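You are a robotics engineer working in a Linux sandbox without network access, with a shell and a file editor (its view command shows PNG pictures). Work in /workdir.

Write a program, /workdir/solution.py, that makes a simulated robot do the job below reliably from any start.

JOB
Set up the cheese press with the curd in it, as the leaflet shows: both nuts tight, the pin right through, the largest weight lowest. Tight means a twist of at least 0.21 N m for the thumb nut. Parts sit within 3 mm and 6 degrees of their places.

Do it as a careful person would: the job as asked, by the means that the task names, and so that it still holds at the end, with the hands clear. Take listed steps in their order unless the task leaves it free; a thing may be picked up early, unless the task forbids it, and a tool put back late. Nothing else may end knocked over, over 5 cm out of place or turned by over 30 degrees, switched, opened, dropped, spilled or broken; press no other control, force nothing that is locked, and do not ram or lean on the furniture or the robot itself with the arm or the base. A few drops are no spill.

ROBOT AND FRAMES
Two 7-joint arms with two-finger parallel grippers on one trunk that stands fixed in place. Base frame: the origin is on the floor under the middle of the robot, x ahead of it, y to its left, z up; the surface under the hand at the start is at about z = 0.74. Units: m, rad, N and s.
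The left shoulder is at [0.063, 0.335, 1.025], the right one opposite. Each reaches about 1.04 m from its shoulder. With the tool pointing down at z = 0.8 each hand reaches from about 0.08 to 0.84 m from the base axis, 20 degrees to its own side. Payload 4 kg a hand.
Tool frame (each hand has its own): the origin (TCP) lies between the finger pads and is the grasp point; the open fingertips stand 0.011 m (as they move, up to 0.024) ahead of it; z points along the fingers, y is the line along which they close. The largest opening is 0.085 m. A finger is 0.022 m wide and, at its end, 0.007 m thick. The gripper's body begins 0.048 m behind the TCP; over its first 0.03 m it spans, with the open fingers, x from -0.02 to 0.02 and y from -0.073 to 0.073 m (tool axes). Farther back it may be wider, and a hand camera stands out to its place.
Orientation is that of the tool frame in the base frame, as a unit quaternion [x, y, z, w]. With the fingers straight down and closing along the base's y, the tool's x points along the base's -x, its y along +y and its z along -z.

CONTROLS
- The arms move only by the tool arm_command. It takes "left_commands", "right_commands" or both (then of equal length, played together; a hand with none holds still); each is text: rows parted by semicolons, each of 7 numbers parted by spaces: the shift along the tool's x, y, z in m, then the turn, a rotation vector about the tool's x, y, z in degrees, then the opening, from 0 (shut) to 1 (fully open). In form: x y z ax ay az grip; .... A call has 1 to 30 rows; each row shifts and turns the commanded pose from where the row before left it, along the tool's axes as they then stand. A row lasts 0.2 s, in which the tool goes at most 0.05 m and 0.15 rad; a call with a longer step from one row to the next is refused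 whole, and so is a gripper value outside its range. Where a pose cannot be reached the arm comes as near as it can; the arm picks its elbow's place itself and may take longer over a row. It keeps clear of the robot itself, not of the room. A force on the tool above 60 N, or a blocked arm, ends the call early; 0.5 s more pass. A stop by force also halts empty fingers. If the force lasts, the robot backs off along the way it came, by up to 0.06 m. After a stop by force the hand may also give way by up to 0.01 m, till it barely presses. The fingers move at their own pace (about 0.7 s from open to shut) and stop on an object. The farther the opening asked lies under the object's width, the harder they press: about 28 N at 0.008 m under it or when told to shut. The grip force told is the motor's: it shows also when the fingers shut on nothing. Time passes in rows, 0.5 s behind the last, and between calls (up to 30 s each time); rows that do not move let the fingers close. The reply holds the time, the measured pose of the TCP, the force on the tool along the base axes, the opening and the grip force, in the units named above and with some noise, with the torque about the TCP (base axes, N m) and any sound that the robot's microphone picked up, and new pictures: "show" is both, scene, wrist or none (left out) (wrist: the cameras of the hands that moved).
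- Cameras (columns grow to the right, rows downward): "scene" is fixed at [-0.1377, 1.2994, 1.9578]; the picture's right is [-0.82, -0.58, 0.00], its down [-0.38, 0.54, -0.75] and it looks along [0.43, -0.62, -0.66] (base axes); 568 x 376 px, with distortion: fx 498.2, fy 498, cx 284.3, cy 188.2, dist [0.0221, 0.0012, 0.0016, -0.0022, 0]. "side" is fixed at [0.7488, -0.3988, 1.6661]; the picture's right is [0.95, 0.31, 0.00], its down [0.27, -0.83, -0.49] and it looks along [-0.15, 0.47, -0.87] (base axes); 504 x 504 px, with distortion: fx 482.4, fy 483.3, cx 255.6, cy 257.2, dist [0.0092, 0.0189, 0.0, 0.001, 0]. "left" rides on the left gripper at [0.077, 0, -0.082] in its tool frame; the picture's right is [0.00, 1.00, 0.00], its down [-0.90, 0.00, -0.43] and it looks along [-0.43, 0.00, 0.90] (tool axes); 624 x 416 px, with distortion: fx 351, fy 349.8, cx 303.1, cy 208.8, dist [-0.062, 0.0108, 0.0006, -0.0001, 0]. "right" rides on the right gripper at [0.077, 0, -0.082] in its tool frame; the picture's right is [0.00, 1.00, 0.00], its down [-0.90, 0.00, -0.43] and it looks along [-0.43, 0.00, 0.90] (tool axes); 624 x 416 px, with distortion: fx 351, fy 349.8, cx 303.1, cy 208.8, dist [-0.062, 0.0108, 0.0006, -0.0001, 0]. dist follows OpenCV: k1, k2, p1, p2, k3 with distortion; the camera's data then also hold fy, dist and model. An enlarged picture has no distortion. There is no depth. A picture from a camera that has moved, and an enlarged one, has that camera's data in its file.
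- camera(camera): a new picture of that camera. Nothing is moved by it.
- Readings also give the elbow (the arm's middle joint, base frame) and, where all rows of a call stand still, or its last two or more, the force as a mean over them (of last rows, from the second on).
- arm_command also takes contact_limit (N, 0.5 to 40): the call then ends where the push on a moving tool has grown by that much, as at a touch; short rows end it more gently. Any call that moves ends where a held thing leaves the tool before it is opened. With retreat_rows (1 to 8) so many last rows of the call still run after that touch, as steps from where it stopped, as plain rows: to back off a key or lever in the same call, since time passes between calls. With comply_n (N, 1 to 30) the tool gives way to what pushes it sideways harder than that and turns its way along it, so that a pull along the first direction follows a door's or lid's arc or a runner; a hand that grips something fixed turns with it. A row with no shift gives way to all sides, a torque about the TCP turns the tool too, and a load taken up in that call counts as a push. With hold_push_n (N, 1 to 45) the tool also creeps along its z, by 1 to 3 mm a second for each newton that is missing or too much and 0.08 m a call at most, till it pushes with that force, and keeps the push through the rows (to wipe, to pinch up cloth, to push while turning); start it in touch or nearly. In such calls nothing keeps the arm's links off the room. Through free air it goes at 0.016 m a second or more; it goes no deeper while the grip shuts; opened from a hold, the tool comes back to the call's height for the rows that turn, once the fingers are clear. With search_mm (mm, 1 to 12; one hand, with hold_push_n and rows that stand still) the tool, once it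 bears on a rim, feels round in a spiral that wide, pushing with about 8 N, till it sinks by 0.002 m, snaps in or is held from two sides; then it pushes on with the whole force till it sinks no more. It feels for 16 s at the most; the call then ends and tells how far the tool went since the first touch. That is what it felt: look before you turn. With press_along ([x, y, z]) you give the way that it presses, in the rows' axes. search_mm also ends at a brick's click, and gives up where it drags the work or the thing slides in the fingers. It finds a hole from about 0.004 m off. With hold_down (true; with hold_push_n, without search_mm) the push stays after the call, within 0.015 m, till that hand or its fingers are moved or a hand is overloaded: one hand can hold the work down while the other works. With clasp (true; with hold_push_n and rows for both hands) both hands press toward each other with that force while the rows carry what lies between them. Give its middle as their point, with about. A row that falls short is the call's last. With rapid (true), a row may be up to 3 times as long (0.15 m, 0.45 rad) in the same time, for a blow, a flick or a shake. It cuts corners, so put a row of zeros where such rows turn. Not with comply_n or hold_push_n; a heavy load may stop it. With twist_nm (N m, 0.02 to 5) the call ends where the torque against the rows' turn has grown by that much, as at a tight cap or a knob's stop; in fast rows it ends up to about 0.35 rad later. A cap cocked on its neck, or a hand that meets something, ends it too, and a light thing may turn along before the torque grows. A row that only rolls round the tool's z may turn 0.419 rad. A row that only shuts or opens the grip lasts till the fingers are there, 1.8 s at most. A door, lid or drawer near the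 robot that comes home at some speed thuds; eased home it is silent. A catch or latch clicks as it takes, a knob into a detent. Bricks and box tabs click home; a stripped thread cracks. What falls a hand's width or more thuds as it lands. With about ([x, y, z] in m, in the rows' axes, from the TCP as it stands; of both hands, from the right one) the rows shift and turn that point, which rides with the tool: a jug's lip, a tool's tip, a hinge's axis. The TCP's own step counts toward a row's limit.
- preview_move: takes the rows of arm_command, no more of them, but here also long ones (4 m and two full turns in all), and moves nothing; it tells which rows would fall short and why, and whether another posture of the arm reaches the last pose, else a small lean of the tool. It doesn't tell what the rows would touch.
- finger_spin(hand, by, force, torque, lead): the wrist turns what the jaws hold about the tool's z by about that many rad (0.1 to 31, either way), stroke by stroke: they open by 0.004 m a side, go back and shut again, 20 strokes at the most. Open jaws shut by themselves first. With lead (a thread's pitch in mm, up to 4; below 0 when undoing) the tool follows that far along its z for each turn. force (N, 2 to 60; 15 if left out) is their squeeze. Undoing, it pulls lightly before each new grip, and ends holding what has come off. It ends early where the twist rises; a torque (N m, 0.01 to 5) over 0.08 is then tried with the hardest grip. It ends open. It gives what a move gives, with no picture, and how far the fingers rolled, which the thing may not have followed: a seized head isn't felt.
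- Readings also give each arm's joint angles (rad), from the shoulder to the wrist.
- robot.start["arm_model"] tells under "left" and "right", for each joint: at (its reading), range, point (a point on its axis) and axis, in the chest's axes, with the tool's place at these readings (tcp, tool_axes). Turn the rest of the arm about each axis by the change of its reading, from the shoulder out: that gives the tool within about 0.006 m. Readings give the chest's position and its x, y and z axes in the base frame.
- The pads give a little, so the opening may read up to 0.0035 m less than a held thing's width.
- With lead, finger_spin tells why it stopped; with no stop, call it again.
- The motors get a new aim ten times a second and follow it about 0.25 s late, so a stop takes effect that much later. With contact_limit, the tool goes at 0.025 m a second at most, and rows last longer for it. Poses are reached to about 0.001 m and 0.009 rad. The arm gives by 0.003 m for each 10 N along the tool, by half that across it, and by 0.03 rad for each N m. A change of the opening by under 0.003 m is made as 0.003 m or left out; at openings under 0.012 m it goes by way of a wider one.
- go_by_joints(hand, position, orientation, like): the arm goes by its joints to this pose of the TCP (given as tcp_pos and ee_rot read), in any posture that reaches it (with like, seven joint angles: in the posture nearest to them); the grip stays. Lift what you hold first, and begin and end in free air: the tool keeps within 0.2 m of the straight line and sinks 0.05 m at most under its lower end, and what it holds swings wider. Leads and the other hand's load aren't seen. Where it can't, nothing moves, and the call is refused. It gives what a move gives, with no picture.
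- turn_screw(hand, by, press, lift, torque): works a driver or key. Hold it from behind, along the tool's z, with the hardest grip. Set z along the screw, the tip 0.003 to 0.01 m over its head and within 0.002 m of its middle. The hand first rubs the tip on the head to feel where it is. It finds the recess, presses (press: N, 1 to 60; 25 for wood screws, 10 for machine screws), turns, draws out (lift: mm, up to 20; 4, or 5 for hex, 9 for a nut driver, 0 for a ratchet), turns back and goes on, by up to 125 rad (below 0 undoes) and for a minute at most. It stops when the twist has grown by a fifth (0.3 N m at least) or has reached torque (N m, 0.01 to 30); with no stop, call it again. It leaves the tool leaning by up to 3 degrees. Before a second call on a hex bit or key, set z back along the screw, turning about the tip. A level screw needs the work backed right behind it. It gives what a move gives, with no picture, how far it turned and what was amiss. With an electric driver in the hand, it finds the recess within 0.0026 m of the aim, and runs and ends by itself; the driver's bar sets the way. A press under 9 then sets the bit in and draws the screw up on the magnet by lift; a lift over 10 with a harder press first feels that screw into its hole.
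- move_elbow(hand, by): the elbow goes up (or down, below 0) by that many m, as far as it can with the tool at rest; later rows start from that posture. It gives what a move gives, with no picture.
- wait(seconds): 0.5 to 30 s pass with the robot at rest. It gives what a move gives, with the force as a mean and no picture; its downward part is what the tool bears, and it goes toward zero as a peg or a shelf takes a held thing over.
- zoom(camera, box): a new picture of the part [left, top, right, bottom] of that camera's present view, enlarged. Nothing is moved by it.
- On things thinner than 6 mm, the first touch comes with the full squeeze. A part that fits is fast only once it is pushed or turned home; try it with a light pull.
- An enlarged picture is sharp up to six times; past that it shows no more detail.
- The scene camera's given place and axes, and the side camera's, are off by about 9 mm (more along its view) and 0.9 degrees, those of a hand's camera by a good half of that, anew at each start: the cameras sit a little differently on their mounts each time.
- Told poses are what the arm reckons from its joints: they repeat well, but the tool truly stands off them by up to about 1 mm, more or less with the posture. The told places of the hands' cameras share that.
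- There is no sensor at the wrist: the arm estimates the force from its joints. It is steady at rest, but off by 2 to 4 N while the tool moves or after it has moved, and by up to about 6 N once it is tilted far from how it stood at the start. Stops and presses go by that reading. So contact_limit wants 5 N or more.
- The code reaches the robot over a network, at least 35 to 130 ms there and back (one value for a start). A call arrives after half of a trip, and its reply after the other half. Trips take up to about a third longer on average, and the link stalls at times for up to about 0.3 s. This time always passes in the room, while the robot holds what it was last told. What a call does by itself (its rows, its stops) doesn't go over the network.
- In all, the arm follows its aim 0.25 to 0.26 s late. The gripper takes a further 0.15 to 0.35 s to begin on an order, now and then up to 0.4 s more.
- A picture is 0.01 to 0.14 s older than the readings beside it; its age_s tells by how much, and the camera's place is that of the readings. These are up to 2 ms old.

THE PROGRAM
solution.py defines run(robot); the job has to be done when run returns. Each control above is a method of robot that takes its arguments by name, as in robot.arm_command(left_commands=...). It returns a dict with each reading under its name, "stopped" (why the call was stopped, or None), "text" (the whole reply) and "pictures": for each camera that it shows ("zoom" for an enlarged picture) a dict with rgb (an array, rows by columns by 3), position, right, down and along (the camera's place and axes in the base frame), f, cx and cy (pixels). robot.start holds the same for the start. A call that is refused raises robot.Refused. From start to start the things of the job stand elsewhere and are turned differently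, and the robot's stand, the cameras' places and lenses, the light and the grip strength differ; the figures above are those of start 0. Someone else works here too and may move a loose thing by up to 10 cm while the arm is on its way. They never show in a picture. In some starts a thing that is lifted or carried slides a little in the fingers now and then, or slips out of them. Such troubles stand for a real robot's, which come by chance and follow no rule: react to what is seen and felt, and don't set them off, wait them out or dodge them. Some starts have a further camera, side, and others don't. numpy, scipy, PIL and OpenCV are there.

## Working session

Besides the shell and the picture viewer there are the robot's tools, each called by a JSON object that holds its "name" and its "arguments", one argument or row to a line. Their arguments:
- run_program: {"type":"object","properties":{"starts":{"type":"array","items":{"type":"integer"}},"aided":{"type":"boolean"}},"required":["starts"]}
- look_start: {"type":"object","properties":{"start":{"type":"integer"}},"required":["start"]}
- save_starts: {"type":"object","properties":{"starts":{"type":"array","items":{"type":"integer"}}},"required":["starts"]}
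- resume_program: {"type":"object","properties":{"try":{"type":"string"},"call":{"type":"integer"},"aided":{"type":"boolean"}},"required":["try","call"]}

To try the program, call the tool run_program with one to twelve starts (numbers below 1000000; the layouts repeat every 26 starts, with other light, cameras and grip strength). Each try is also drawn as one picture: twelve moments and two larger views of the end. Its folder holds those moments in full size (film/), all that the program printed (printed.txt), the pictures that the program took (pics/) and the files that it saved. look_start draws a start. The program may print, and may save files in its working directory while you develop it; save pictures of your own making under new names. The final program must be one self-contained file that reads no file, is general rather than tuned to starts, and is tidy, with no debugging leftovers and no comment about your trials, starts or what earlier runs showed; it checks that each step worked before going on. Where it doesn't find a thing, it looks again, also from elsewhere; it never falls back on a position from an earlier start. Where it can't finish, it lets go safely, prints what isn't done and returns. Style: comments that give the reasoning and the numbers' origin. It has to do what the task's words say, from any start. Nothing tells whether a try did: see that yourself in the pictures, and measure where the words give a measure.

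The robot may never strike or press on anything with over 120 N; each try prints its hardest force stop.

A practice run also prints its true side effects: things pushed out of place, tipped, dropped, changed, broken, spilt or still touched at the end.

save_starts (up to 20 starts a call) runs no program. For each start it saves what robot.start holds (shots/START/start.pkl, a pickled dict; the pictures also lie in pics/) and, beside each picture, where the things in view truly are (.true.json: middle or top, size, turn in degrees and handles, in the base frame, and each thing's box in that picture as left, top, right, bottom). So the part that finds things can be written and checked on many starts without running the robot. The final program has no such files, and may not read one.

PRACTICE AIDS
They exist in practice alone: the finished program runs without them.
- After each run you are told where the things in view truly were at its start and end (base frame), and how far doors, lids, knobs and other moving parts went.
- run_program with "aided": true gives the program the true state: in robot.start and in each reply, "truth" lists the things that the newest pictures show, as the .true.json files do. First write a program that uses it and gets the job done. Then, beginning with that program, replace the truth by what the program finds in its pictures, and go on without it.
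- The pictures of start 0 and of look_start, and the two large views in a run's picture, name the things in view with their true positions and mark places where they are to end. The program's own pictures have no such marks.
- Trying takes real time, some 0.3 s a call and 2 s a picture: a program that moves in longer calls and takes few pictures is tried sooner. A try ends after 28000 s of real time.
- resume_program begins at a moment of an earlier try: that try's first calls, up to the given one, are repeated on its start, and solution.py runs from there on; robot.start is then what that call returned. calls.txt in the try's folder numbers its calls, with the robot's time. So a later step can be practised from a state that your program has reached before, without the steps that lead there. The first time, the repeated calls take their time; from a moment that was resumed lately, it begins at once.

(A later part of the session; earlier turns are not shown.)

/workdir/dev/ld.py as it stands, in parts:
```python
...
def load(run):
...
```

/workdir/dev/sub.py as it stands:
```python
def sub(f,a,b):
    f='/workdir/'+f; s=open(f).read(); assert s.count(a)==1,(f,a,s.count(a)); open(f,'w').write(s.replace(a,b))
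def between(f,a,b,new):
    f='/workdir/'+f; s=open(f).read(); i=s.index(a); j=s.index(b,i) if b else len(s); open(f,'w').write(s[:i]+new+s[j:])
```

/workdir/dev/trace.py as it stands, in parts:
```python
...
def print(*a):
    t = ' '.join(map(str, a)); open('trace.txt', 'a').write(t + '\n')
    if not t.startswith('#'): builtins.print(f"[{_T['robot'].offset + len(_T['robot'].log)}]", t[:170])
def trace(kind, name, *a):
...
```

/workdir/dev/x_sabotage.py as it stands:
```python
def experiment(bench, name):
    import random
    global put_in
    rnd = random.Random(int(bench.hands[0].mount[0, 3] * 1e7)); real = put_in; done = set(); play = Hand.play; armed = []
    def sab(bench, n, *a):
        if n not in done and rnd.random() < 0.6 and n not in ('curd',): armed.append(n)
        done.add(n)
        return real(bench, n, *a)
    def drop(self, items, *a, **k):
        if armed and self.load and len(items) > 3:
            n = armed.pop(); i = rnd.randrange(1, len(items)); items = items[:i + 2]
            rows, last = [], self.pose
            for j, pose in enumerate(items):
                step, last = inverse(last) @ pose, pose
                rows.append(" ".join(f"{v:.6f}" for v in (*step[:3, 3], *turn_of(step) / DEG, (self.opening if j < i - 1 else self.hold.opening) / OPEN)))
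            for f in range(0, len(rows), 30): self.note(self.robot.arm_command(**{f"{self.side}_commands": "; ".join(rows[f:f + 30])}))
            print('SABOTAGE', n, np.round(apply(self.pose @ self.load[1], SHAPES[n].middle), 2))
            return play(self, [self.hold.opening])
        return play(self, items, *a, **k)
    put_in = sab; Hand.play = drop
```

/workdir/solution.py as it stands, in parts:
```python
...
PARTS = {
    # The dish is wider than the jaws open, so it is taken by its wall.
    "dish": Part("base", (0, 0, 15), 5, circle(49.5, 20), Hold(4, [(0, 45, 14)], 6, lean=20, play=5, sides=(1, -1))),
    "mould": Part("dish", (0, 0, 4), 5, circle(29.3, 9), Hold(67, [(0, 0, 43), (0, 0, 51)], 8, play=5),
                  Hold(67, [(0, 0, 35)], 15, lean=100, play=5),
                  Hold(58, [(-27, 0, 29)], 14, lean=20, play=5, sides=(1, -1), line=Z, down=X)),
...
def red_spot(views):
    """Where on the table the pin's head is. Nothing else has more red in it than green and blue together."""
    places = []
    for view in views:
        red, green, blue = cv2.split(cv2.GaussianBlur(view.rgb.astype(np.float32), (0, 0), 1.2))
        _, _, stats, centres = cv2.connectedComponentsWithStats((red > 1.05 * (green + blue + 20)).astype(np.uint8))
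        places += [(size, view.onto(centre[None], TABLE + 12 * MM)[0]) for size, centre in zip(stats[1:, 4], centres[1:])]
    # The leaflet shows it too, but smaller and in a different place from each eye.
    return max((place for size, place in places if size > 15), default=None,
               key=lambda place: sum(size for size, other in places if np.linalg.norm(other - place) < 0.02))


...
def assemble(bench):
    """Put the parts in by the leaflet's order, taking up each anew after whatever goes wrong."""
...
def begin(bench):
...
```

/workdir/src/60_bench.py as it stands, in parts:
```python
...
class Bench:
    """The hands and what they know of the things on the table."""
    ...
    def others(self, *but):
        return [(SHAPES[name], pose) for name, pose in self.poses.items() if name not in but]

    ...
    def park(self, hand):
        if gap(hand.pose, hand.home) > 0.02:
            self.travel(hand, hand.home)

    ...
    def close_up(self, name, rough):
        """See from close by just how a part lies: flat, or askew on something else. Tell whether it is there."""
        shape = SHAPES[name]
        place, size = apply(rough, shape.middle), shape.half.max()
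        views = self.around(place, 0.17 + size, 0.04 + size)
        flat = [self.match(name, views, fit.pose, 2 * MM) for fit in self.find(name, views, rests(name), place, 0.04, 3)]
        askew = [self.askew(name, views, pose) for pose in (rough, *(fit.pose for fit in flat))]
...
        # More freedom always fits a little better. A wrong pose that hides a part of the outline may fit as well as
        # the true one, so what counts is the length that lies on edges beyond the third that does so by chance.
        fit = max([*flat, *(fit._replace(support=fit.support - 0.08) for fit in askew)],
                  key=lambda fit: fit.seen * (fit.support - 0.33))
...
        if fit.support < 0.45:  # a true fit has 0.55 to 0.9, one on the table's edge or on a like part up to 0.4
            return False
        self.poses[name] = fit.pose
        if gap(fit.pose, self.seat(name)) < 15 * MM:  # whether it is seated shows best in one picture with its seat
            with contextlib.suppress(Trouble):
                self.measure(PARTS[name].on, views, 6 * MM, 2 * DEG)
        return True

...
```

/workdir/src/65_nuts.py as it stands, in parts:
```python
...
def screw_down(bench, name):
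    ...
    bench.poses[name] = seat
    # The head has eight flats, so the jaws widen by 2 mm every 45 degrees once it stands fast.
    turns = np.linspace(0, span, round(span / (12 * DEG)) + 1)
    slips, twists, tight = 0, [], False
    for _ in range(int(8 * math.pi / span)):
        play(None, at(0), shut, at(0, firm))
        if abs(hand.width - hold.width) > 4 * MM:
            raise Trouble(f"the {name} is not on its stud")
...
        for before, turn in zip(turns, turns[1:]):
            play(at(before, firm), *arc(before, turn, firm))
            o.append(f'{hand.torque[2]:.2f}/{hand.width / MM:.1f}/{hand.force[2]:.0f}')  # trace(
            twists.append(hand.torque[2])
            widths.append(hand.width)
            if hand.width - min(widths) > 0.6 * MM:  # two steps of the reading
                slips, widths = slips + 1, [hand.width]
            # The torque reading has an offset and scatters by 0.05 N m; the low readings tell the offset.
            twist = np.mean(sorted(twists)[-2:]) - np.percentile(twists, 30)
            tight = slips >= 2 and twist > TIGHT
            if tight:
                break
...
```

```bash
cd /workdir; cat src/70_job.py
```

```text
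# ---------------------------------------------------------------- the job

def keep_turn(name, pose, like):
    """The pose among those that look the same which is turned most like another."""
    if name not in ROUND:
        return pose
    change = pose[:3, :3].T @ like[:3, :3]
    return pose @ level(0, math.atan2(change[1, 0] - change[0, 1], change[0, 0] + change[1, 1]))


def stops(bench, name, turn, room=30 * MM):
    """Free places on the table, in the middle of the arms' reach, where a part can be set down turned like so."""
    shape, others = SHAPES[name], bench.others(name)
    rest = resting(name, turn)
    rest = shifted(rest, -apply(rest, shape.middle) * [1, 1, 0])
    middle = np.array([0.5, bench.poses["base"][1, 3]])
    places = sorted(itertools.product(np.arange(0.4, 0.66, 0.02), np.arange(-0.4, 0.52, 0.02)),
                    key=lambda place: np.linalg.norm(place - middle))
    for yaw in [0] if name in ROUND and upright(rest) else np.arange(12) * 30 * DEG:
        for place in places:
            pose = level([*place, 0], yaw) @ rest
            if (bench.table.find_simplex(apply(pose, shape.wires[::5])[:, :2]) >= 0).all() \
                    and clearance(shape, pose, others, room) >= room:
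                yield pose
                break


def plan(bench, name):
    """The grip for a part's next move, and whether that move ends on its seat."""
    start, goals = bench.poses[name], alike(name, bench.seat(name))
    grip = functools.partial(best_grip, bench.hands, name, [TABLE_TOP, *bench.others(name)])
    direct = best = grip(start, goals, True)
    limit = direct.cost - 5  # setting it down on the way has to be worth the trouble

    def by_way_of(turn, room, onward):
        nonlocal best, limit
        for stop in stops(bench, name, turn, room) if limit > 0 else ():
            second = onward(stop)
            first = second.hand and grip(start, alike(name, stop), False, limit - second.cost)
            if first and first.hand:
                best, limit = first, first.cost + second.cost

    def to_seat(stop):
        return grip(stop, goals, True, limit)

    def to_its_feet(stop):
        heading = 0 if name in ROUND else yaw_of(stop)
        return grip(stop, alike(name, level(stop[:3, 3] * [1, 1, 0], heading) @ usual_rest(name)), False, limit)

    for room in (30 * MM, 60 * MM, 90 * MM):  # a leaning hand needs more room
        if room == 30 * MM or not best.hand:
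            by_way_of(usual_rest(name)[:3, :3], room, to_seat)
    # One move turns a part by little more than a right angle, and only where there is room. So one that
    # is upside down or hemmed in is first laid on its side in the open.
    for room in (60 * MM, 30 * MM):
        if not best.hand and name in TUMBLES:
            sides = [turn for turn in TUMBLES[name] if abs(turn[2, 2]) < 0.5]
            by_way_of(max(sides, key=lambda turn: turn[2] @ start[2, :3]), room, to_its_feet)
    if not best.hand:
        raise Trouble(f"neither hand can get at the {name}")
    return best, best is direct


def in_hand(hand, name, view, others):
    """Measure how a part lies between the pads; it can slide along them and swing about the closing line."""
    shape, held = hand.load
    tool = hand.pose
    pivot = apply(inverse(held), Z * (fingertip(hand.width) - 5 * MM))
    x, y, z = tool[:3, :3].T
    rocking = [x * DEG] if name in ("dish", "curd", "plunger") else []  # on the others it would not show
    slight = Freedom([x * MM, y * MM, z * MM], [y * DEG, *rocking], pivot)
    wide = Freedom([x * 8 * MM, z * 8 * MM], [y * 14 * DEG], pivot)
    fit = refine([(view, shape)], tool @ held, slight, others, (6, 4, 3, 2, 1.5, 1.2))
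    slid = refine([(view, shape)], locate([(view, shape)], tool @ held, wide, others).pose, slight, others)
    fit = slid if slid.support > fit.support + 0.08 else fit
    trace("held", name, fit, tool @ held, view, others, tool)
    if fit.support < 0.4:
        raise Trouble(f"the {name} is not seen between the fingers")
    hand.load = (shape, inverse(tool) @ fit.pose)


def pick(bench, name, grip):
    hand, hold, shape = grip.hand, grip.hold, SHAPES[name]
    views = []

    def tool():
        return keep_turn(name, bench.poses[name], grip.take) @ inverse(grip.held)

    def look(shift):
        views.append(hand.look(apply(bench.poses[name], shape.wires[::5]), shift))
        # One picture does for a thing that stands on the table, since its height is known.
        bench.measure(name, views[-1:] if upright(bench.poses[name]) else views, shift)

    bench.use(hand)
    hand.hold = hold
    hand.grip(hold.opening)
    points = apply(bench.poses[name], shape.wires[::3])
    bench.travel(hand, bench.vantage(hand, tool(), points[points[:, 2] > points[:, 2].mean()]))
    look(10 * MM)
    above = 22 * MM
    while bench.room(hand, shifted(tool(), above * Z), 12 * MM) < 12 * MM and above < 80 * MM:
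        above += 4 * MM
    bench.travel(hand, shifted(tool(), above * Z))
    look(4 * MM)
    if hand.move(shifted(tool(), (above - 6 * MM) * Z), tool(), step=4 * MM, contact_limit=7):
        raise Trouble(f"the fingers met something beside the {name}")
    hand.settle(tool(), 0.8 * MM)
    trace("at", name, hand, tool())
    hand.origin = keep_turn(name, bench.poses[name], grip.take)
    held = inverse(hand.pose) @ hand.origin
    held[1, 3] = grip.held[1, 3]  # the pads centre it
    if name == "curd":
        # 7 mm of squash take about 3 N: enough to carry it and well under the 7 N that dent it.
        hand.grip(hold.width - 7 * MM)
        hand.note(hand.robot.wait(seconds=1.5))
        shape = curd_shape(hand.width / MM + 1.3)
    else:
        hand.grip(hold.width - 12 * MM)
    trace("shut", name, hand, tool())
    if not hand.holding() or name != "curd" and not -3.5 * MM < hand.width - hold.width < 2.5 * MM:
        raise Trouble(f"the fingers did not close on the {name}")
    hand.load = (shape, held)
    del bench.poses[name]
    if hand.move(shifted(hand.pose, 25 * MM * Z), step=8 * MM):
        raise Trouble(f"the {name} did not come up: {hand.reply['stopped']}")


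def let_go(bench, name, hand):
    bench.poses[name] = hand.pose @ hand.load[1]
    hand.load = None
    hand.grip(hand.hold.opening)


def slide_in(hand, goal, way, sway=0 * X):
    """Go on to a pose with care, slowest at first and at last; tell how far short of it a touch came.

    Swaying over the first millimetres finds an opening that has no chamfer.
    """
    length = (goal[:3, 3] - hand.pose[:3, 3]) @ way
    gone, poses = 0.0, []
    while gone < length:
        swaying = sway.any() and gone < 8 * MM
        gone = min(gone + (0.5 if swaying else 2 if gone < 9 * MM or gone > length - 7 * MM else 5) * MM, length)
        poses.append(shifted(goal, (gone - length) * way + swaying * math.cos(len(poses) * math.pi / 2) * sway))
    hand.play(poses + [goal], contact_limit=7)
    return (goal[:3, 3] - hand.pose[:3, 3]) @ way


def set_down(bench, name, hand, pose):
    """Stand a part on the table. If it is not seen in the hand, the touch alone finds the table."""
    bench.travel(hand, shifted(pose, 25 * MM * Z) @ inverse(hand.load[1]))
    with contextlib.suppress(Trouble):
        in_hand(hand, name, hand.look(apply(hand.pose @ hand.load[1], hand.load[0].wires[::5]), 8 * MM), bench.others())
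    hand.move(shifted(pose, 14 * MM * Z) @ inverse(hand.load[1]), step=6 * MM, contact_limit=7)
    slide_in(hand, shifted(pose, -MM * Z) @ inverse(hand.load[1]), -Z)
    let_go(bench, name, hand)
    bench.poses[name] = pose


def put_in(bench, name, grip, nudge):
    """Bring a held part onto its seat, aiming a nudge beside it, and let go; where it sticks, keep hold."""
    hand, part = grip.hand, PARTS[name]

    def seat():
        return keep_turn(name, bench.seat(name), grip.put)

    def way():
        return seat()[:3, :3] @ part.way

    def tool(back):
        return shifted(seat(), -back * way()) @ inverse(hand.load[1])

    def look(*points):
        view = hand.look(np.vstack([apply(hand.pose @ hand.load[1], hand.load[0].wires[::5]), *points]), 8 * MM)
        in_hand(hand, name, view, bench.others())
        return view

    marks = apply(bench.poses[part.on], part.marks)
    bench.travel(hand, bench.vantage(hand, tool(0), marks))
    bench.measure(part.on, [look(marks)], 6 * MM, 3 * DEG, [(hand.load[0], hand.pose @ hand.load[1])])
    # The arm has 0.4 mm to the fork's back wall, so it goes in 3 mm before it and is drawn back later.
    x, y = seat()[:3, :2].T * MM
    ahead, sway, slack = (3 * x, 1.3 * y, 8 * MM) if name == "arm" else (0 * x, 0 * y, 2.3 * MM)
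    aside = ahead + nudge[0] * x + nudge[1] * y
    bench.travel(hand, shifted(tool(part.depth + 12 * MM), aside))
    look()
    over = shifted(tool(part.depth + 4 * MM), aside)
    hand.move(over, step=4 * MM)
    hand.settle(over, points=apply(hand.load[1] @ inverse(part.seat), part.marks))
    trace("over", name, hand, over)
    goal = shifted(tool(part.early or -1 * MM), aside)
    short = slide_in(hand, goal, way(), sway)
    trace("in", name, hand, goal, short)
    with contextlib.suppress(Trouble):  # it may have slid in the pads instead of going in
        look()
    trace("true", name, hand, tool(0))
    if max(short, (tool(part.early)[:3, 3] - hand.pose[:3, 3]) @ way()) - MM > slack:
        print(f"the {name} stuck {short / MM:.0f} mm short of its seat")
        hand.move(shifted(over, -8 * MM * way()), step=8 * MM)
        return False
    let_go(bench, name, hand)
    bench.poses[name] = shifted(seat(), ahead)
    return True


def inspect(bench, name, hand):
    """The shift from its seat to where a part stands, seen from over the opened fingers in one picture with it."""
    part, shape = PARTS[name], SHAPES[name]
    hand.move(shifted(hand.pose, 45 * MM * Z), step=0.015)
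    marks = apply(bench.poses[part.on], part.marks)
    view = hand.look(np.vstack([apply(bench.poses[name], shape.wires[::5]), marks]), 8 * MM)
    host, pose = bench.refit(part.on, [view], 3 * MM, 2 * DEG), bench.refit(name, [view], 5 * MM, 2 * DEG)
    if pose is None:
        raise Trouble(f"the {name} is not seen on its seat")
    off = pose[:3, 3] - (bench.seat(name) if host is None else host @ part.seat)[:3, 3]
    trace("text", name, "off seat", np.round(off @ bench.poses["base"][:3, :3] / MM, 1))
    return off


def draw_back(bench, hand, off):
    """Take the arm again where it has settled on the plunger and slide it to the fork's back wall."""
    along = bench.seat("arm")[:3, 0]
    tool = shifted(hand.pose, -45 * MM * Z)
    if hand.move(shifted(tool, 12 * MM * Z), tool, step=8 * MM, contact_limit=7):
        raise Trouble("the fingers met something beside the arm")
    hand.grip(0)
    goal = shifted(hand.pose, 0.5 * MM * Z - (off @ along) * along)
    hand.move(goal, step=MM)
    hand.settle(goal)
    hand.grip(hand.hold.opening)
    bench.poses["arm"] = bench.seat("arm")


def seated(bench, name, pose):
    """Whether a part is at its seat, or a nut at least on its stud."""
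    error = inverse(keep_turn(name, bench.seat(name), pose)) @ pose
    sag, rise = 6 * MM * ("weight" in name), THREAD * ("nut" in name)  # the curd gives under the weights
    return (np.linalg.norm(error[:3, 3] - np.clip(error[2, 3], -sag, rise) * Z) < 2.5 * MM
            and np.linalg.norm(turn_of(error)) < 5 * DEG)


def advance(bench, name):
    """Do the next move of a part: to a better place on the table, or onto its seat, where it joins the press."""
    hand = None
    if name == "pin" and not bench.close_up(name, bench.poses[name]):  # too thin to be made out from high up
        raise Trouble("the pin is not where it was")
    if not seated(bench, name, bench.poses[name]):
        grip, direct = plan(bench, name)
        trace("plan", name, grip, direct)
        hand = grip.hand
        pick(bench, name, grip)
        if not direct:
            return set_down(bench, name, hand, grip.put)
        if not any(put_in(bench, name, grip, nudge) for nudge in ((0, 0), (0, 0), (1, 1), (-1, -1))):
            raise Trouble(f"the {name} does not go in")
        bench.poses[name] = shifted(bench.poses[name], THREAD * ("nut" in name) * Z)
    if "nut" in name:
        hand = screw_down(bench, name)
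    if hand:
        off = inspect(bench, name, hand)
        for _ in range(3):
            if name == "arm" and off @ bench.seat(name)[:3, 0] > 1.2 * MM:
                draw_back(bench, hand, off)
                off = inspect(bench, name, hand)
        if np.linalg.norm(off) > 3.2 * MM:
            raise Trouble(f"the {name} stands {np.linalg.norm(off) / MM:.0f} mm off its seat")
    bench.poses[name] = bench.seat(name)
    bench.press.append(name)


def free_hands(bench, name):
    """Leave both hands empty and clear of the work."""
    for hand in bench.hands:
        if hand.load and hand.holding():
            # It goes back where it came from, unless that was on top of something.
            back = hand.origin
            if apply(back, SHAPES[name].wires)[:, 2].min() > TABLE + 8 * MM:
                back = min(stops(bench, name, back[:3, :3]), default=back,
                           key=lambda stop: np.linalg.norm(turn_of(keep_turn(name, stop, back) @ inverse(back))))
            with contextlib.suppress(Trouble):
                set_down(bench, name, hand, keep_turn(name, back, hand.origin))
        if hand.load:
            let_go(bench, name, hand)
        if hand.hold and bench.room(hand, hand.pose, 15 * MM) < 15 * MM:
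            hand.grip(max(hand.hold.opening, hand.opening))
            hand.move(shifted(hand.pose, 45 * MM * Z), step=0.015)


def review(bench):
    """After a mishap, see whether the press has moved and whether the part put in last is still on its seat."""
    base, last = bench.poses["base"], bench.press[-1]
    views = bench.around(apply(base, 0.03 * Z), 0.34, 0.2)
    pose = bench.refit("base", views, 15 * MM, 6 * DEG)
    if pose is None:
        fit = best_of(bench.find("base", views, [[usual_rest("base")]], base[:3, 3], 0.15))
        pose = fit.pose if fit.support > 0.4 else base
    bench.put("base", pose)
    if last != "base" and bench.match(last, views, bench.poses[last], 5 * MM).support < 0.3:
        bench.press.remove(last)
        bench.places[last] = bench.poses.pop(last)[:3, 3]


def assemble(bench):
    """Put the parts in by the leaflet's order, taking up each anew after whatever goes wrong."""
    moves = collections.Counter()
    while name := next((name for name in PARTS if name not in bench.press), None):
        moves[name] += 1
        if moves[name] > 8:
            raise Trouble(f"the {name} could not be put in")
        trace("step", name, bench)
        try:
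            for hand in bench.hands:
                bench.untwist(hand)
            if name not in bench.poses:
                bench.seek(name, bench.places.get(name))
            advance(bench, name)
        except (Trouble, bench.robot.Refused) as trouble:
            print(f"{trouble}; looking again")
            free_hands(bench, name)
            if name in bench.poses:
                bench.places[name] = apply(bench.poses.pop(name), SHAPES[name].middle)
            with contextlib.suppress(Trouble):
                review(bench)


def begin(bench):
    for hand in bench.hands:
        calibrated = hand.calibrate()
        hand.move(shifted(hand.pose, 0.05 * Z))
        with contextlib.suppress(bench.robot.Refused):
            hand.unwind(hand.home)
        if not (calibrated or hand.calibrate()):  # now against another background
            raise Trouble(f"the {hand.side} camera does not show its fingers")
    bench.survey()
    # The nuts are alike, so each goes to the nearer stud.
    nuts = [name for name in PARTS if "nut" in name and name in bench.poses]
    poses = min(itertools.permutations(bench.poses[name] for name in nuts),
                key=lambda poses: sum(gap(bench.seat(name), pose) ** 2 for name, pose in zip(nuts, poses)))
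    bench.poses.update(zip(nuts, poses))
```

```bash
cd /workdir; cp -r src /tmp/src_bak3; cp dev/x_exp.py dev/x_sabotage.py
cat > src/80_run.py <<'E'
def run(robot):
    bench = Bench(robot)
    try:
        begin(bench)
        assemble(bench)
    except (Trouble, robot.Refused) as trouble:
        print(f"{trouble}; not done: {', '.join(name for name in PARTS if name not in bench.press)}")
    else:
        print("the cheese press is set up")
    for hand in bench.hands:
        with contextlib.suppress(Trouble, robot.Refused):
            bench.park(hand)
E
python - <<'E'
exec(open('dev/sub.py').read())
sub('src/60_bench.py','''        for fit in flat + askew:
            trace("survey", name, fit)
''','''        [trace("survey", name, fit) for fit in flat + askew]
''')
sub('src/60_bench.py','''        for view in views:
            trace("measure", name, fit, rough, view, self.others(name))
''','''        [trace("measure", name, fit, rough, view, self.others(name)) for view in views]
''')
sub('src/65_nuts.py','''        widths, o = [hand.width], []
''','''        widths = [hand.width]
        o = []  # trace(
''')
sub('src/65_nuts.py','''{hand.force[2]:.0f}')
''','''{hand.force[2]:.0f}')  # trace(
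''')
E
cat > dev/final.sh <<'E'
#!/bin/bash
cd /workdir
python - <<'P'
import glob
text='\n\n\n'.join(open(f).read().strip('\n') for f in sorted(glob.glob('src/*.py')))+'\n'
text=''.join(l for l in text.splitlines(True) if 'trace(' not in l)
open('solution.py','w').write(text)
P
python -m py_compile solution.py && wc -l solution.py; python -m pyflakes solution.py 2>/dev/null
E
chmod +x dev/final.sh; echo 'def experiment(bench, name): pass' > dev/x_exp.py; dev/final.sh; grep -n trace solution.py; cat dev/trace.py | head -80; cat dev/log.py
```

```text
1813 solution.py
_T = {'n': 0, 'robot': None, 'brief': []}
import builtins
def print(*a):
    t = ' '.join(map(str, a)); open('trace.txt', 'a').write(t + '\n')
    if not t.startswith('#'): builtins.print(f"[{_T['robot'].offset + len(_T['robot'].log)}]", t[:170])
def trace(kind, name, *a):
    f1 = lambda v: '[' + ' '.join(f'{x:.1f}' for x in v) + ']'
    R = _T['robot']; pre = f"#{R.offset + len(R.log)} {kind} {name}:"
    if kind == 'step': snapshot(a[0], R, name)
    elif kind == 'text': print(pre, *a)
    elif kind == 'joints':
        h = a[0]; _, heading, lean, elbow, bend, roll = h.posture(a[1]); d = h.joints - [h.heading_sign * heading, lean, 0, elbow, 0, bend, h.roll_sign * roll]
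        if abs(d).max() > 1.4 or gap(h.pose, a[1]) > 3 * MM: print(pre, h.side, f1(h.joints), f1(d), f'{gap(h.pose, a[1]) / MM:.1f}')
    elif kind == 'survey' and a[0].pose is None: print(pre, 'none')
    elif kind == 'survey':
        f = a[0]; print(pre, f'{f.support:.2f} {f.seen}', f1(f.pose[:3, 3] / MM), f'yaw {yaw_of(f.pose) / DEG:.0f} tilt {tilt_of(f.pose) / DEG:.0f}')
    elif kind in ('measure', 'held'):
        f, guess, view, others = a[:4]; B = a[4][:3, :3].T if kind == 'held' else np.eye(3); c = SHAPES[name].middle
        print(pre, f'{f.support:.2f} {f.seen}', f1(B @ (apply(f.pose, c) - apply(guess, c)) / MM), f1(B @ turn_of(f.pose @ inverse(guess)) / DEG), f'z {f.pose[2, 3] / MM - 740:.1f} tilt {tilt_of(f.pose) / DEG:.1f}')
        im = view.rgb[:, :, ::-1].copy(); _, px, an = outline(view, SHAPES[name], f.pose, others)
        if len(px) and len(view.edgels[0]):
            off, far, _ = matches(view, px, an)
            for (x, y), d, o in zip(px, far, off):
                cv2.circle(im, (int(x * 16), int(y * 16)), 16, (0, 255, 0) if d < 4 and abs(o) < 1.5 else (255, 0, 255), -1, cv2.LINE_AA, 4)
        cv2.putText(im, f'{pre} {f.support:.2f}', (4, 16), 0, .55, (0, 0, 255), 2)
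        _T['n'] += 1; cv2.imwrite(f"t{_T['n']:03d}_{R.offset + len(R.log)}_{kind}_{name.replace(' ', '')}.jpg", im)
    elif kind == 'plan':
        g = a[0]; T = g.put @ inverse(g.held); K = g.take @ inverse(g.held)
        print(pre, g.hand.side, 'direct' if a[1] else 'relay', f'cost {g.cost:.1f} lean {math.acos(min(1, -T[2, 2])) / DEG:.0f}', 'take', f1(np.array(g.hand.posture(K))[[0,4,5]] / [MM, DEG, DEG]), 'put', f1(np.array(g.hand.posture(T))[[0,4,5]] / [MM, DEG, DEG]))
    else:
        h, goal = a[:2]
        print(pre, f"t {h.reply['time']:.0f} off", f1((h.pose - goal)[:3, 3] / MM), f1(turn_of(h.pose @ inverse(goal)) / DEG), 'F', f1(h.force), f'w {h.width / MM:.1f} sq {h.squeeze:.0f}', (h.reply['stopped'] or '')[:18], *[f'{x / MM:.1f}' for x in a[2:]])

class Log:
    """Development only: records every call and reply."""
    def __init__(self, robot):
        self._r = robot; self.start = robot.start; self.Refused = robot.Refused; self.log = []; self.offset = 0
    def __getattr__(self, name):
        f = getattr(self._r, name)
        def call(**kw):
            try:
                r = f(**kw)
            except self._r.Refused as e:
                self.log.append((name, kw, {'refused': str(e)})); raise
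            d = dict(r)
            if d.get('pictures'):
                d['pictures'] = {c: {k: (v if k != 'rgb' else cv2.imencode('.jpg', v, [cv2.IMWRITE_JPEG_QUALITY, 97, cv2.IMWRITE_JPEG_SAMPLING_FACTOR, cv2.IMWRITE_JPEG_SAMPLING_FACTOR_444])[1]) for k, v in p.items()} for c, p in d['pictures'].items()}
            self.log.append((name, kw, d))
            return r
        return call
    def save(self):
        import pickle
        pickle.dump({'start': self.start, 'log': self.log}, open('log.pkl', 'wb'))
```

```bash
cd /workdir; cat runs/038_start3/printed.txt; grep -n "rail\|base" runs/038_start3/trace.txt | cut -c1-220 | head -120
```

```text
[123] SABOTAGE rail [0.68 0.08 0.94]
[124] the right hand lost what it held; looking again
[180] the rail stuck 31 mm short of its seat
[183] the base is not where it was; looking again
[231] the rail stuck 29 mm short of its seat
[234] the base is not where it was; looking again
[271] the base is not where it was; looking again
[449] the first nut is not on its stud; looking again
[685] SABOTAGE pin [0.67 0.23 0.87]
[686] the left hand lost what it held; looking again
[745] SABOTAGE large weight [ 0.64 -0.13  0.78]
[746] the right hand lost what it held; looking again
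[821] SABOTAGE small weight [ 0.65 -0.04  0.93]
[822] the right hand lost what it held; looking again
[868] DONE
1:#25 survey base: 0.80 4072 [724.6 128.8 740.0] yaw -103 tilt 0
3:#25 survey rail: 0.65 3064 [523.2 49.5 740.0] yaw -90 tilt 0
31:#37 measure base: 0.72 390 [-0.1 -0.2 0.0] [0.0 0.0 0.2] z 0.0 tilt 0.0
37:#49 measure base: 0.82 201 [-0.1 0.5 0.0] [0.0 0.0 -0.0] z 0.0 tilt 0.0
85:#113 plan rail: right direct cost 15.5 lean 38 take [509.2 36.2 115.4] put [702.3 58.4 127.9]
87:#117 measure rail: 0.90 335 [0.0 1.1 0.0] [0.0 0.0 0.4] z 0.0 tilt 0.0
88:#119 measure rail: 0.95 523 [-0.1 0.3 0.0] [0.0 0.0 -0.1] z 0.0 tilt 0.0
89:#120 at rail: t 226 off [-0.2 -0.1 0.1] [0.0 -0.1 0.1] F [0.9 -1.2 2.3] w 48.0 sq 0 
90:#121 shut rail: t 227 off [-0.2 -0.2 0.2] [0.0 -0.1 0.1] F [1.5 -3.1 3.6] w 32.0 sq 38 
91:SABOTAGE rail [0.68 0.08 0.94]
93:#134 measure base: 0.78 3011 [0.7 0.7 0.0] [0.0 0.0 0.0] z 0.0 tilt 0.0
94:#140 survey rail: 0.52 2451 [611.5 47.8 740.0] yaw -93 tilt 0
95:#146 survey rail: 0.43 2029 [612.3 48.2 740.0] yaw -92 tilt 0
96:#146 survey rail: 0.45 1677 [581.1 47.7 746.5] yaw -92 tilt 94
97:#146 survey rail: 0.26 2428 [608.2 44.9 751.9] yaw -92 tilt 41
98:#146 survey rail: 0.28 2371 [617.1 42.5 752.7] yaw -92 tilt 46
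99:#146 survey rail: 0.43 1657 [581.9 69.7 751.1] yaw 88 tilt 94
100:#146 survey rail: 0.75 2069 [612.5 44.5 748.2] yaw -92 tilt 3
101:#146 survey rail: 0.75 2069 [612.5 44.5 748.2] yaw -92 tilt 3
102:#146 survey rail: 0.47 1358 [581.6 48.9 740.7] yaw -91 tilt 98
103:#146 survey rail: 0.75 2069 [612.5 44.5 748.2] yaw -92 tilt 3
104:#146 survey rail: 0.58 2251 [612.8 44.5 748.2] yaw -92 tilt 4
105:#146 survey rail: 0.45 1448 [581.6 69.0 747.1] yaw 88 tilt 95
106:#146 measure rail: 0.67 2069 [0.6 -1.5 6.6] [-3.3 -0.5 0.3] z 8.2 tilt 3.3
107:#146 measure rail: 0.67 2069 [0.6 -1.5 6.6] [-3.3 -0.5 0.3] z 8.2 tilt 3.3
108:#146 measure rail: 0.67 2069 [0.6 -1.5 6.6] [-3.3 -0.5 0.3] z 8.2 tilt 3.3
109:#146 plan rail: left relay cost 1.2 lean 0 take [578.8 52.3 -12.3] put [462.9 38.5 -14.8]
110:#149 measure rail: 0.77 825 [0.1 0.3 0.0] [-0.0 -0.0 0.1] z 8.2 tilt 3.3
111:#151 measure rail: 0.80 661 [-0.4 0.0 0.0] [-0.0 -0.0 -0.1] z 8.2 tilt 3.3
112:#154 at rail: t 319 off [0.2 -0.2 0.2] [-0.2 0.3 -0.0] F [-1.1 -0.7 -0.3] w 42.3 sq 0 
113:#155 shut rail: t 321 off [0.3 -0.3 0.5] [0.4 0.3 -0.0] F [1.1 -1.8 0.3] w 32.0 sq 38 
114:#158 held rail: 0.90 516 [-0.1 -0.0 3.9] [-0.0 -0.0 0.0] z 20.7 tilt 0.2
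115:#161 plan rail: right direct cost 15.6 lean 38 take [509.9 33.7 120.4] put [703.2 58.6 127.9]
117:#165 measure rail: 0.91 340 [0.7 -0.4 0.0] [0.0 0.0 0.4] z 0.0 tilt 0.0
118:#167 measure rail: 0.92 523 [0.0 0.4 0.0] [0.0 0.0 -0.1] z 0.0 tilt 0.0
119:#169 at rail: t 350 off [-0.4 -0.0 -0.6] [0.2 -0.0 0.0] F [3.1 0.2 2.0] w 48.0 sq 0 
120:#170 shut rail: t 351 off [-0.3 0.1 -0.5] [-0.2 0.0 0.1] F [3.0 -0.9 0.8] w 32.0 sq 38 
121:#173 held rail: 0.97 340 [0.2 0.2 -0.4] [0.0 -0.6 0.0] z 169.4 tilt 0.8
122:#173 measure base: 0.80 26 [1.5 1.6 0.0] [0.0 0.0 -3.2] z 0.0 tilt 0.0
123:#175 held rail: 0.97 340 [0.1 0.0 -0.1] [-0.0 0.0 -0.0] z 156.2 tilt 0.1
124:#178 over rail: t 363 off [-0.3 0.1 0.1] [0.1 0.1 -0.0] F [1.5 -0.8 -0.9] w 32.0 sq 38 
125:#179 in rail: t 364 off [0.3 0.0 31.3] [0.3 0.1 -0.1] F [1.5 -0.7 0.7] w 32.0 sq 38 stopped in row 6 ( 31.3
126:#180 held rail: 0.97 340 [0.0 -0.0 0.0] [-0.0 -0.0 -0.0] z 145.2 tilt 0.3
127:#180 true rail: t 364 off [0.3 0.0 30.3] [0.3 0.1 -0.1] F [1.5 -0.7 0.7] w 32.0 sq 38 stopped in row 6 (
128:the rail stuck 31 mm short of its seat
129:#183 held rail: 0.99 340 [0.0 -0.0 -0.0] [0.0 0.0 0.0] z 169.8 tilt 0.1
130:#183 measure base: 0.82 18 [2.6 -0.2 0.0] [0.0 0.0 -3.1] z 0.0 tilt 0.0
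131:the base is not where it was; looking again
132:#185 held rail: 0.98 340 [-0.0 -0.0 -0.0] [-0.0 -0.0 0.0] z 25.3 tilt 0.3
133:#197 measure base: 0.79 2989 [-1.9 -1.8 0.0] [0.0 0.0 3.2] z 0.0 tilt 0.0
134:#203 survey rail: 0.71 2251 [502.3 91.9 740.0] yaw -90 tilt 0
135:#209 survey rail: 0.74 2274 [502.2 91.8 740.0] yaw -90 tilt 0
136:#209 survey rail: 0.32 2163 [533.2 114.1 736.0] yaw 90 tilt 93
137:#209 survey rail: 0.26 2485 [497.0 91.7 741.1] yaw -90 tilt 46
138:#209 survey rail: 0.31 2483 [506.2 91.5 743.1] yaw -90 tilt 40
139:#209 survey rail: 0.35 2133 [533.3 91.8 736.0] yaw -90 tilt 93
140:#209 survey rail: 0.74 2274 [502.3 91.7 740.1] yaw -90 tilt 0
141:#209 survey rail: 0.74 2274 [502.3 91.7 740.1] yaw -90 tilt 0
142:#209 survey rail: 0.32 2162 [533.2 114.1 735.8] yaw 90 tilt 93
143:#209 survey rail: 0.58 2402 [500.9 91.9 740.0] yaw -90 tilt 7
144:#209 survey rail: 0.74 2274 [502.3 91.7 740.1] yaw -90 tilt 0
145:#209 survey rail: 0.35 2071 [533.3 92.1 735.7] yaw -90 tilt 93
146:#209 measure rail: 0.74 2274 [-0.1 -0.1 0.0] [0.0 0.0 -0.0] z 0.0 tilt 0.0
147:#209 measure rail: 0.74 2274 [-0.1 -0.1 0.0] [0.0 0.0 -0.0] z 0.0 tilt 0.0
148:#209 measure rail: 0.74 2274 [-0.1 -0.1 0.0] [0.0 0.0 -0.0] z 0.0 tilt 0.0
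149:#209 plan rail: right direct cost 15.6 lean 38 take [511.9 34.0 119.9] put [702.9 58.6 127.9]
150:#213 measure rail: 0.91 340 [-0.3 1.0 0.0] [0.0 0.0 0.1] z 0.0 tilt 0.0
151:#215 measure rail: 0.93 523 [-0.2 0.4 0.0] [0.0 0.0 -0.1] z 0.0 tilt 0.0
152:#218 at rail: t 471 off [-0.3 0.0 -0.9] [0.0 0.3 -0.3] F [2.3 -1.6 -1.1] w 48.0 sq 0 
153:#219 shut rail: t 473 off [0.7 -0.3 -0.4] [0.0 0.3 -0.3] F [1.5 -0.7 -1.3] w 32.0 sq 38 
154:#222 held rail: 0.96 342 [0.1 -0.2 -0.3] [-0.0 -0.1 -0.0] z 169.0 tilt 0.1
155:#222 measure base: 0.78 27 [0.1 1.8 0.0] [0.0 0.0 -0.6] z 0.0 tilt 0.0
156:#224 held rail: 0.98 342 [-0.0 0.0 0.0] [-0.0 -0.0 -0.0] z 157.4 tilt 0.3
157:#229 over rail: t 487 off [0.3 -0.3 -0.1] [0.2 0.4 0.1] F [1.7 -0.1 0.2] w 32.0 sq 37 
158:#230 in rail: t 489 off [-0.4 0.4 28.9] [-0.1 -0.2 0.2] F [1.5 -1.3 0.1] w 32.0 sq 38 stopped in row 7 ( 28.9
159:#231 held rail: 0.97 342 [0.0 0.0 -0.0] [0.0 -0.0 0.0] z 143.0 tilt 0.3
160:#231 true rail: t 489 off [-0.5 0.4 28.0] [-0.1 -0.2 0.2] F [1.5 -1.3 0.1] w 32.0 sq 38 stopped in row 7 (
161:the rail stuck 29 mm short of its seat
162:#234 held rail: 0.98 342 [0.0 -0.0 -0.0] [-0.0 0.0 -0.0] z 168.4 tilt 0.2
163:#234 measure base: 0.83 23 [0.2 -0.1 0.0] [0.0 0.0 -0.6] z 0.0 tilt 0.0
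164:the base is not where it was; looking again
165:#236 held rail: 0.98 342 [0.0 0.0 -0.0] [-0.0 0.0 -0.0] z 25.9 tilt 0.1
166:#248 measure base: 0.79 3011 [-0.1 -1.6 0.0] [0.0 0.0 0.6] z 0.0 tilt 0.0
167:#254 survey rail: 0.72 2244 [503.2 93.1 740.0] yaw -90 tilt 0
168:#260 survey rail: 0.75 2267 [502.9 93.2 740.0] yaw -90 tilt 0
169:#260 survey rail: 0.33 2165 [533.7 115.9 738.2] yaw 90 tilt 93
170:#260 survey rail: 0.32 2508 [507.0 116.4 746.1] yaw 90 tilt 41
171:#260 survey rail: 0.34 2483 [507.1 93.1 746.0] yaw -90 tilt 41
172:#260 survey rail: 0.36 2135 [533.8 92.8 738.1] yaw -90 tilt 93
173:#260 survey rail: 0.75 2274 [503.0 93.1 739.9] yaw -90 tilt 0
174:#260 survey rail: 0.75 2274 [503.0 93.1 739.9] yaw -90 tilt 0
175:#260 survey rail: 0.33 2165 [533.7 115.9 738.2] yaw 90 tilt 93
176:#260 survey rail: 0.45 2452 [503.3 116.2 740.3] yaw 90 tilt 2
177:#260 survey rail: 0.75 2274 [503.0 93.1 739.9] yaw -90 tilt 0
178:#260 survey rail: 0.35 2098 [533.8 93.0 737.7] yaw -90 tilt 93
179:#260 measure rail: 0.75 2267 [-0.3 0.1 0.0] [0.0 0.0 0.0] z 0.0 tilt 0.0
180:#260 measure rail: 0.75 2267 [-0.3 0.1 0.0] [0.0 0.0 0.0] z 0.0 tilt 0.0
181:#260 measure rail: 0.75 2267 [-0.3 0.1 0.0] [0.0 0.0 0.0] z 0.0 tilt 0.0
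182:#260 plan rail: right direct cost 15.6 lean 38 take [513.4 34.1 119.9] put [703.0 58.5 127.9]
184:#264 measure rail: 0.87 329 [-0.5 0.9 0.0] [0.0 0.0 -0.0] z 0.0 tilt 0.0
185:#266 measure rail: 0.96 523 [-0.0 0.7 0.0] [0.0 0.0 -0.1] z 0.0 tilt 0.0
186:#267 at rail: t 592 off [0.6 0.5 -0.2] [0.5 -0.4 0.0] F [0.7 -1.1 0.7] w 48.0 sq 0 
187:#268 shut rail: t 593 off [0.7 0.5 0.0] [0.5 -0.4 0.0] F [1.0 -1.1 0.0] w 32.0 sq 38 
188:#271 held rail: 0.96 359 [0.6 -0.1 0.5] [0.0 1.7 0.0] z 169.2 tilt 1.8
189:#271 measure base: 0.80 17 [0.8 2.1 0.0] [0.0 0.0 -1.3] z 0.0 tilt 0.0
190:the base is not where it was; looking again
191:#273 held rail: 0.98 359 [0.1 -0.0 -0.1] [-0.0 0.1 -0.0] z 24.8 tilt 0.4
192:#285 measure base: 0.81 3014 [0.3 0.2 0.0] [0.0 0.0 0.0] z 0.0 tilt 0.0
193:#291 survey rail: 0.71 2246 [502.8 93.7 740.0] yaw -89 tilt 0
194:#297 survey rail: 0.74 2274 [502.6 93.6 740.0] yaw -90 tilt 0
195:#297 survey rail: 0.32 2163 [533.6 117.2 739.9] yaw 90 tilt 93
196:#297 survey rail: 0.29 2508 [506.4 116.6 745.8] yaw 90 tilt 40
197:#297 survey rail: 0.29 2483 [506.9 93.5 748.5] yaw -90 tilt 42
198:#297 survey rail: 0.35 2133 [533.7 93.4 739.9] yaw -90 tilt 93
199:#297 survey rail: 0.74 2274 [502.7 93.5 740.7] yaw -90 tilt 0
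200:#297 survey rail: 0.74 2274 [502.7 93.5 740.7] yaw -90 tilt 0
201:#297 survey rail: 0.32 2163 [533.6 117.1 739.7] yaw 90 tilt 93
202:#297 survey rail: 0.50 2407 [502.2 117.1 742.1] yaw 90 tilt 2
203:#297 survey rail: 0.74 2274 [502.7 93.5 740.8] yaw -90 tilt 0
204:#297 survey rail: 0.35 2102 [533.8 93.5 739.6] yaw -90 tilt 93
```

```bash
cd /workdir; cat dev/tg.py; python dev/tg.py 038_start3 't*_173_*' 't*_222_measure*' 't*_271_measure*'; grep -h "measure base" runs/03[0-8]_start*/trace.txt | awk '{print $5}' | sort -n | head -40 | tr '\n' ' '
```

```text
import sys,glob,cv2,numpy as np
run=glob.glob(f'/workdir/runs/{sys.argv[1]}*')[0]
fs=[]
for a in sys.argv[2:]:
    fs+=sorted(glob.glob(f'{run}/t{int(a):03d}_*.jpg')) if a.isdigit() else sorted(glob.glob(f'{run}/{a}'))
ims=[cv2.resize(cv2.imread(f),(624,416),interpolation=cv2.INTER_AREA) for f in fs]
cols=2 if len(ims)<=4 else 3
if cols==3: ims=[cv2.resize(i,(500,333),interpolation=cv2.INTER_AREA) for i in ims]
cols=min(cols,len(ims))
while len(ims)%cols: ims.append(np.zeros_like(ims[0]))
cv2.imwrite('/workdir/dev/v.png',np.vstack([np.hstack(ims[i:i+cols]) for i in range(0,len(ims),cols)])); print([f.split('/')[-1] for f in fs])
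['t044_173_held_rail.jpg', 't045_173_measure_base.jpg', 't058_222_measure_base.jpg', 't071_271_measure_base.jpg']
17 18 23 26 27 39 63 70 75 82 92 104 105 105 106 108 110 112 153 156 156 169 174 190 192 196 197 198 199 201 208 208 212 213 216 219 224 228 231 248 
```

View /workdir/dev/v.png

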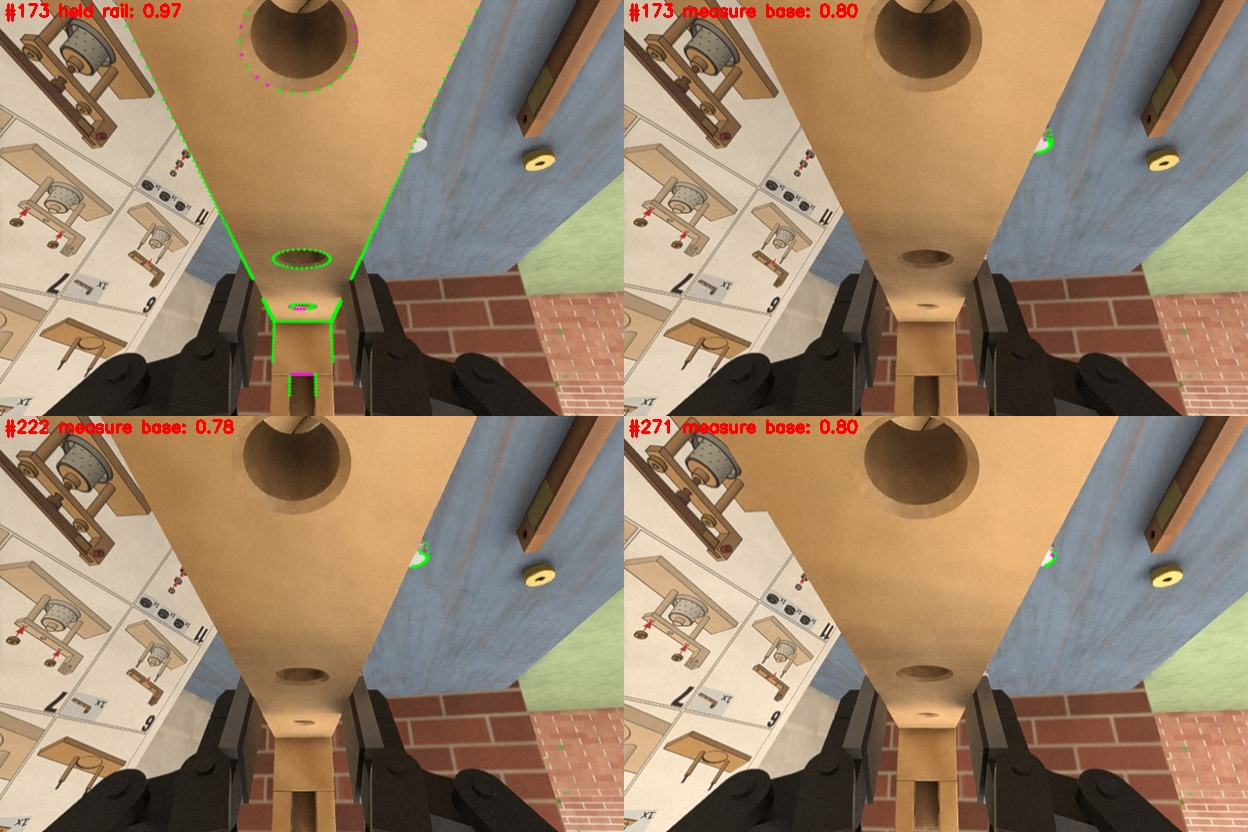

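```bash
cd /workdir; cat dev/t_cu.py | head -40; cat dev/ld.py; python - <<'E'
import pickle
S=pickle.load(open('/workdir/runs/038_start3/snaps.pkl','rb')); print({k:v['call'] for k,v in S.items()})
E
```

```text
exec(open('/workdir/dev/t_pin.py').read().split("if __name__")[0])
import time
run,snap,a=sys.argv[1],sys.argv[2],int(sys.argv[3]); n=snap.rstrip('+')
B,d,pics=benchof(run,snap); M={h.side:h.mount for h in B.hands}
ps=[p for p in pics if p['call']>a]; vs=[viewof(p,M) for p in ps[:6]]; print([p['call'] for p in ps[:6]])
sets=[vs[:3],vs[3:]]; B.around=lambda *a: sets.pop(0); t0=time.time()
def sw(): raise Trouble('sweep')
B.sweep=sw
def trace(k,n,f,*a):
    if k=='survey': print('  %.2f'%f.support,f.seen,apply(f.pose,SHAPES[n].middle)*1000,'yaw %.0f tilt %.0f'%(yaw_of(f.pose)/DEG,tilt_of(f.pose)/DEG),'%.0fs'%(time.time()-t0))
B.seek(n,B.places[n]); P=B.poses[n]; print('chosen',apply(P,SHAPES[n].middle)*1000,'tilt %.0f'%(tilt_of(P)/DEG))
grid([draw(v,[(SHAPES[n],P,B.others(n))]) for v in vs[3:]],3,sc=.8); o=''
for k in range(4):
    try: g,direct=plan(B,n)
    except Trouble as e: o+=' FAIL'; break
    o+=f' [{g.hand.side[0]} hold{PARTS[n].holds.index(g.hold)} {g.cost:.0f} -> tilt {tilt_of(g.put)/DEG:.0f}{" SEAT" if direct else ""}]'; B.poses[n]=g.put
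    if direct: break
print(o,'%.0fs'%(time.time()-t0))
import pickle, numpy as np, cv2
from scipy.spatial.transform import Rotation as Rot
def load(run):
    import glob
    d=pickle.load(open(glob.glob(f'/workdir/runs/{run}*/log.pkl')[0],'rb'))
    pics=[]; last=d['start']
    for i,(name,kw,r) in enumerate(d['log']):
        if 'left_tcp_pos' in r: last=r
        for c,p in (r.get('pictures') or {}).items():
            p=dict(p); p['rgb']=cv2.imdecode(p['rgb'],1); p['hand']=kw.get('camera',c); p['kind']=c; p['call']=i+1; p['read']=last; p['kw']=kw
            pics.append(p)
    return d,pics
{'dish': 25, 'mould': 49, 'curd': 68, 'follower': 91, 'rail': 113, 'rail+': 134, 'rail++': 161, 'rail+++': 197, 'rail++++': 248, 'rail+++++': 285, 'first nut': 320, 'first nut+': 457, 'second nut': 488, 'plunger': 578, 'arm': 598, 'pin': 626, 'pin+': 669, 'pin++': 695, 'large weight': 735, 'large weight+': 756, 'middle weight': 789, 'small weight': 811, 'small weight+': 832}
```

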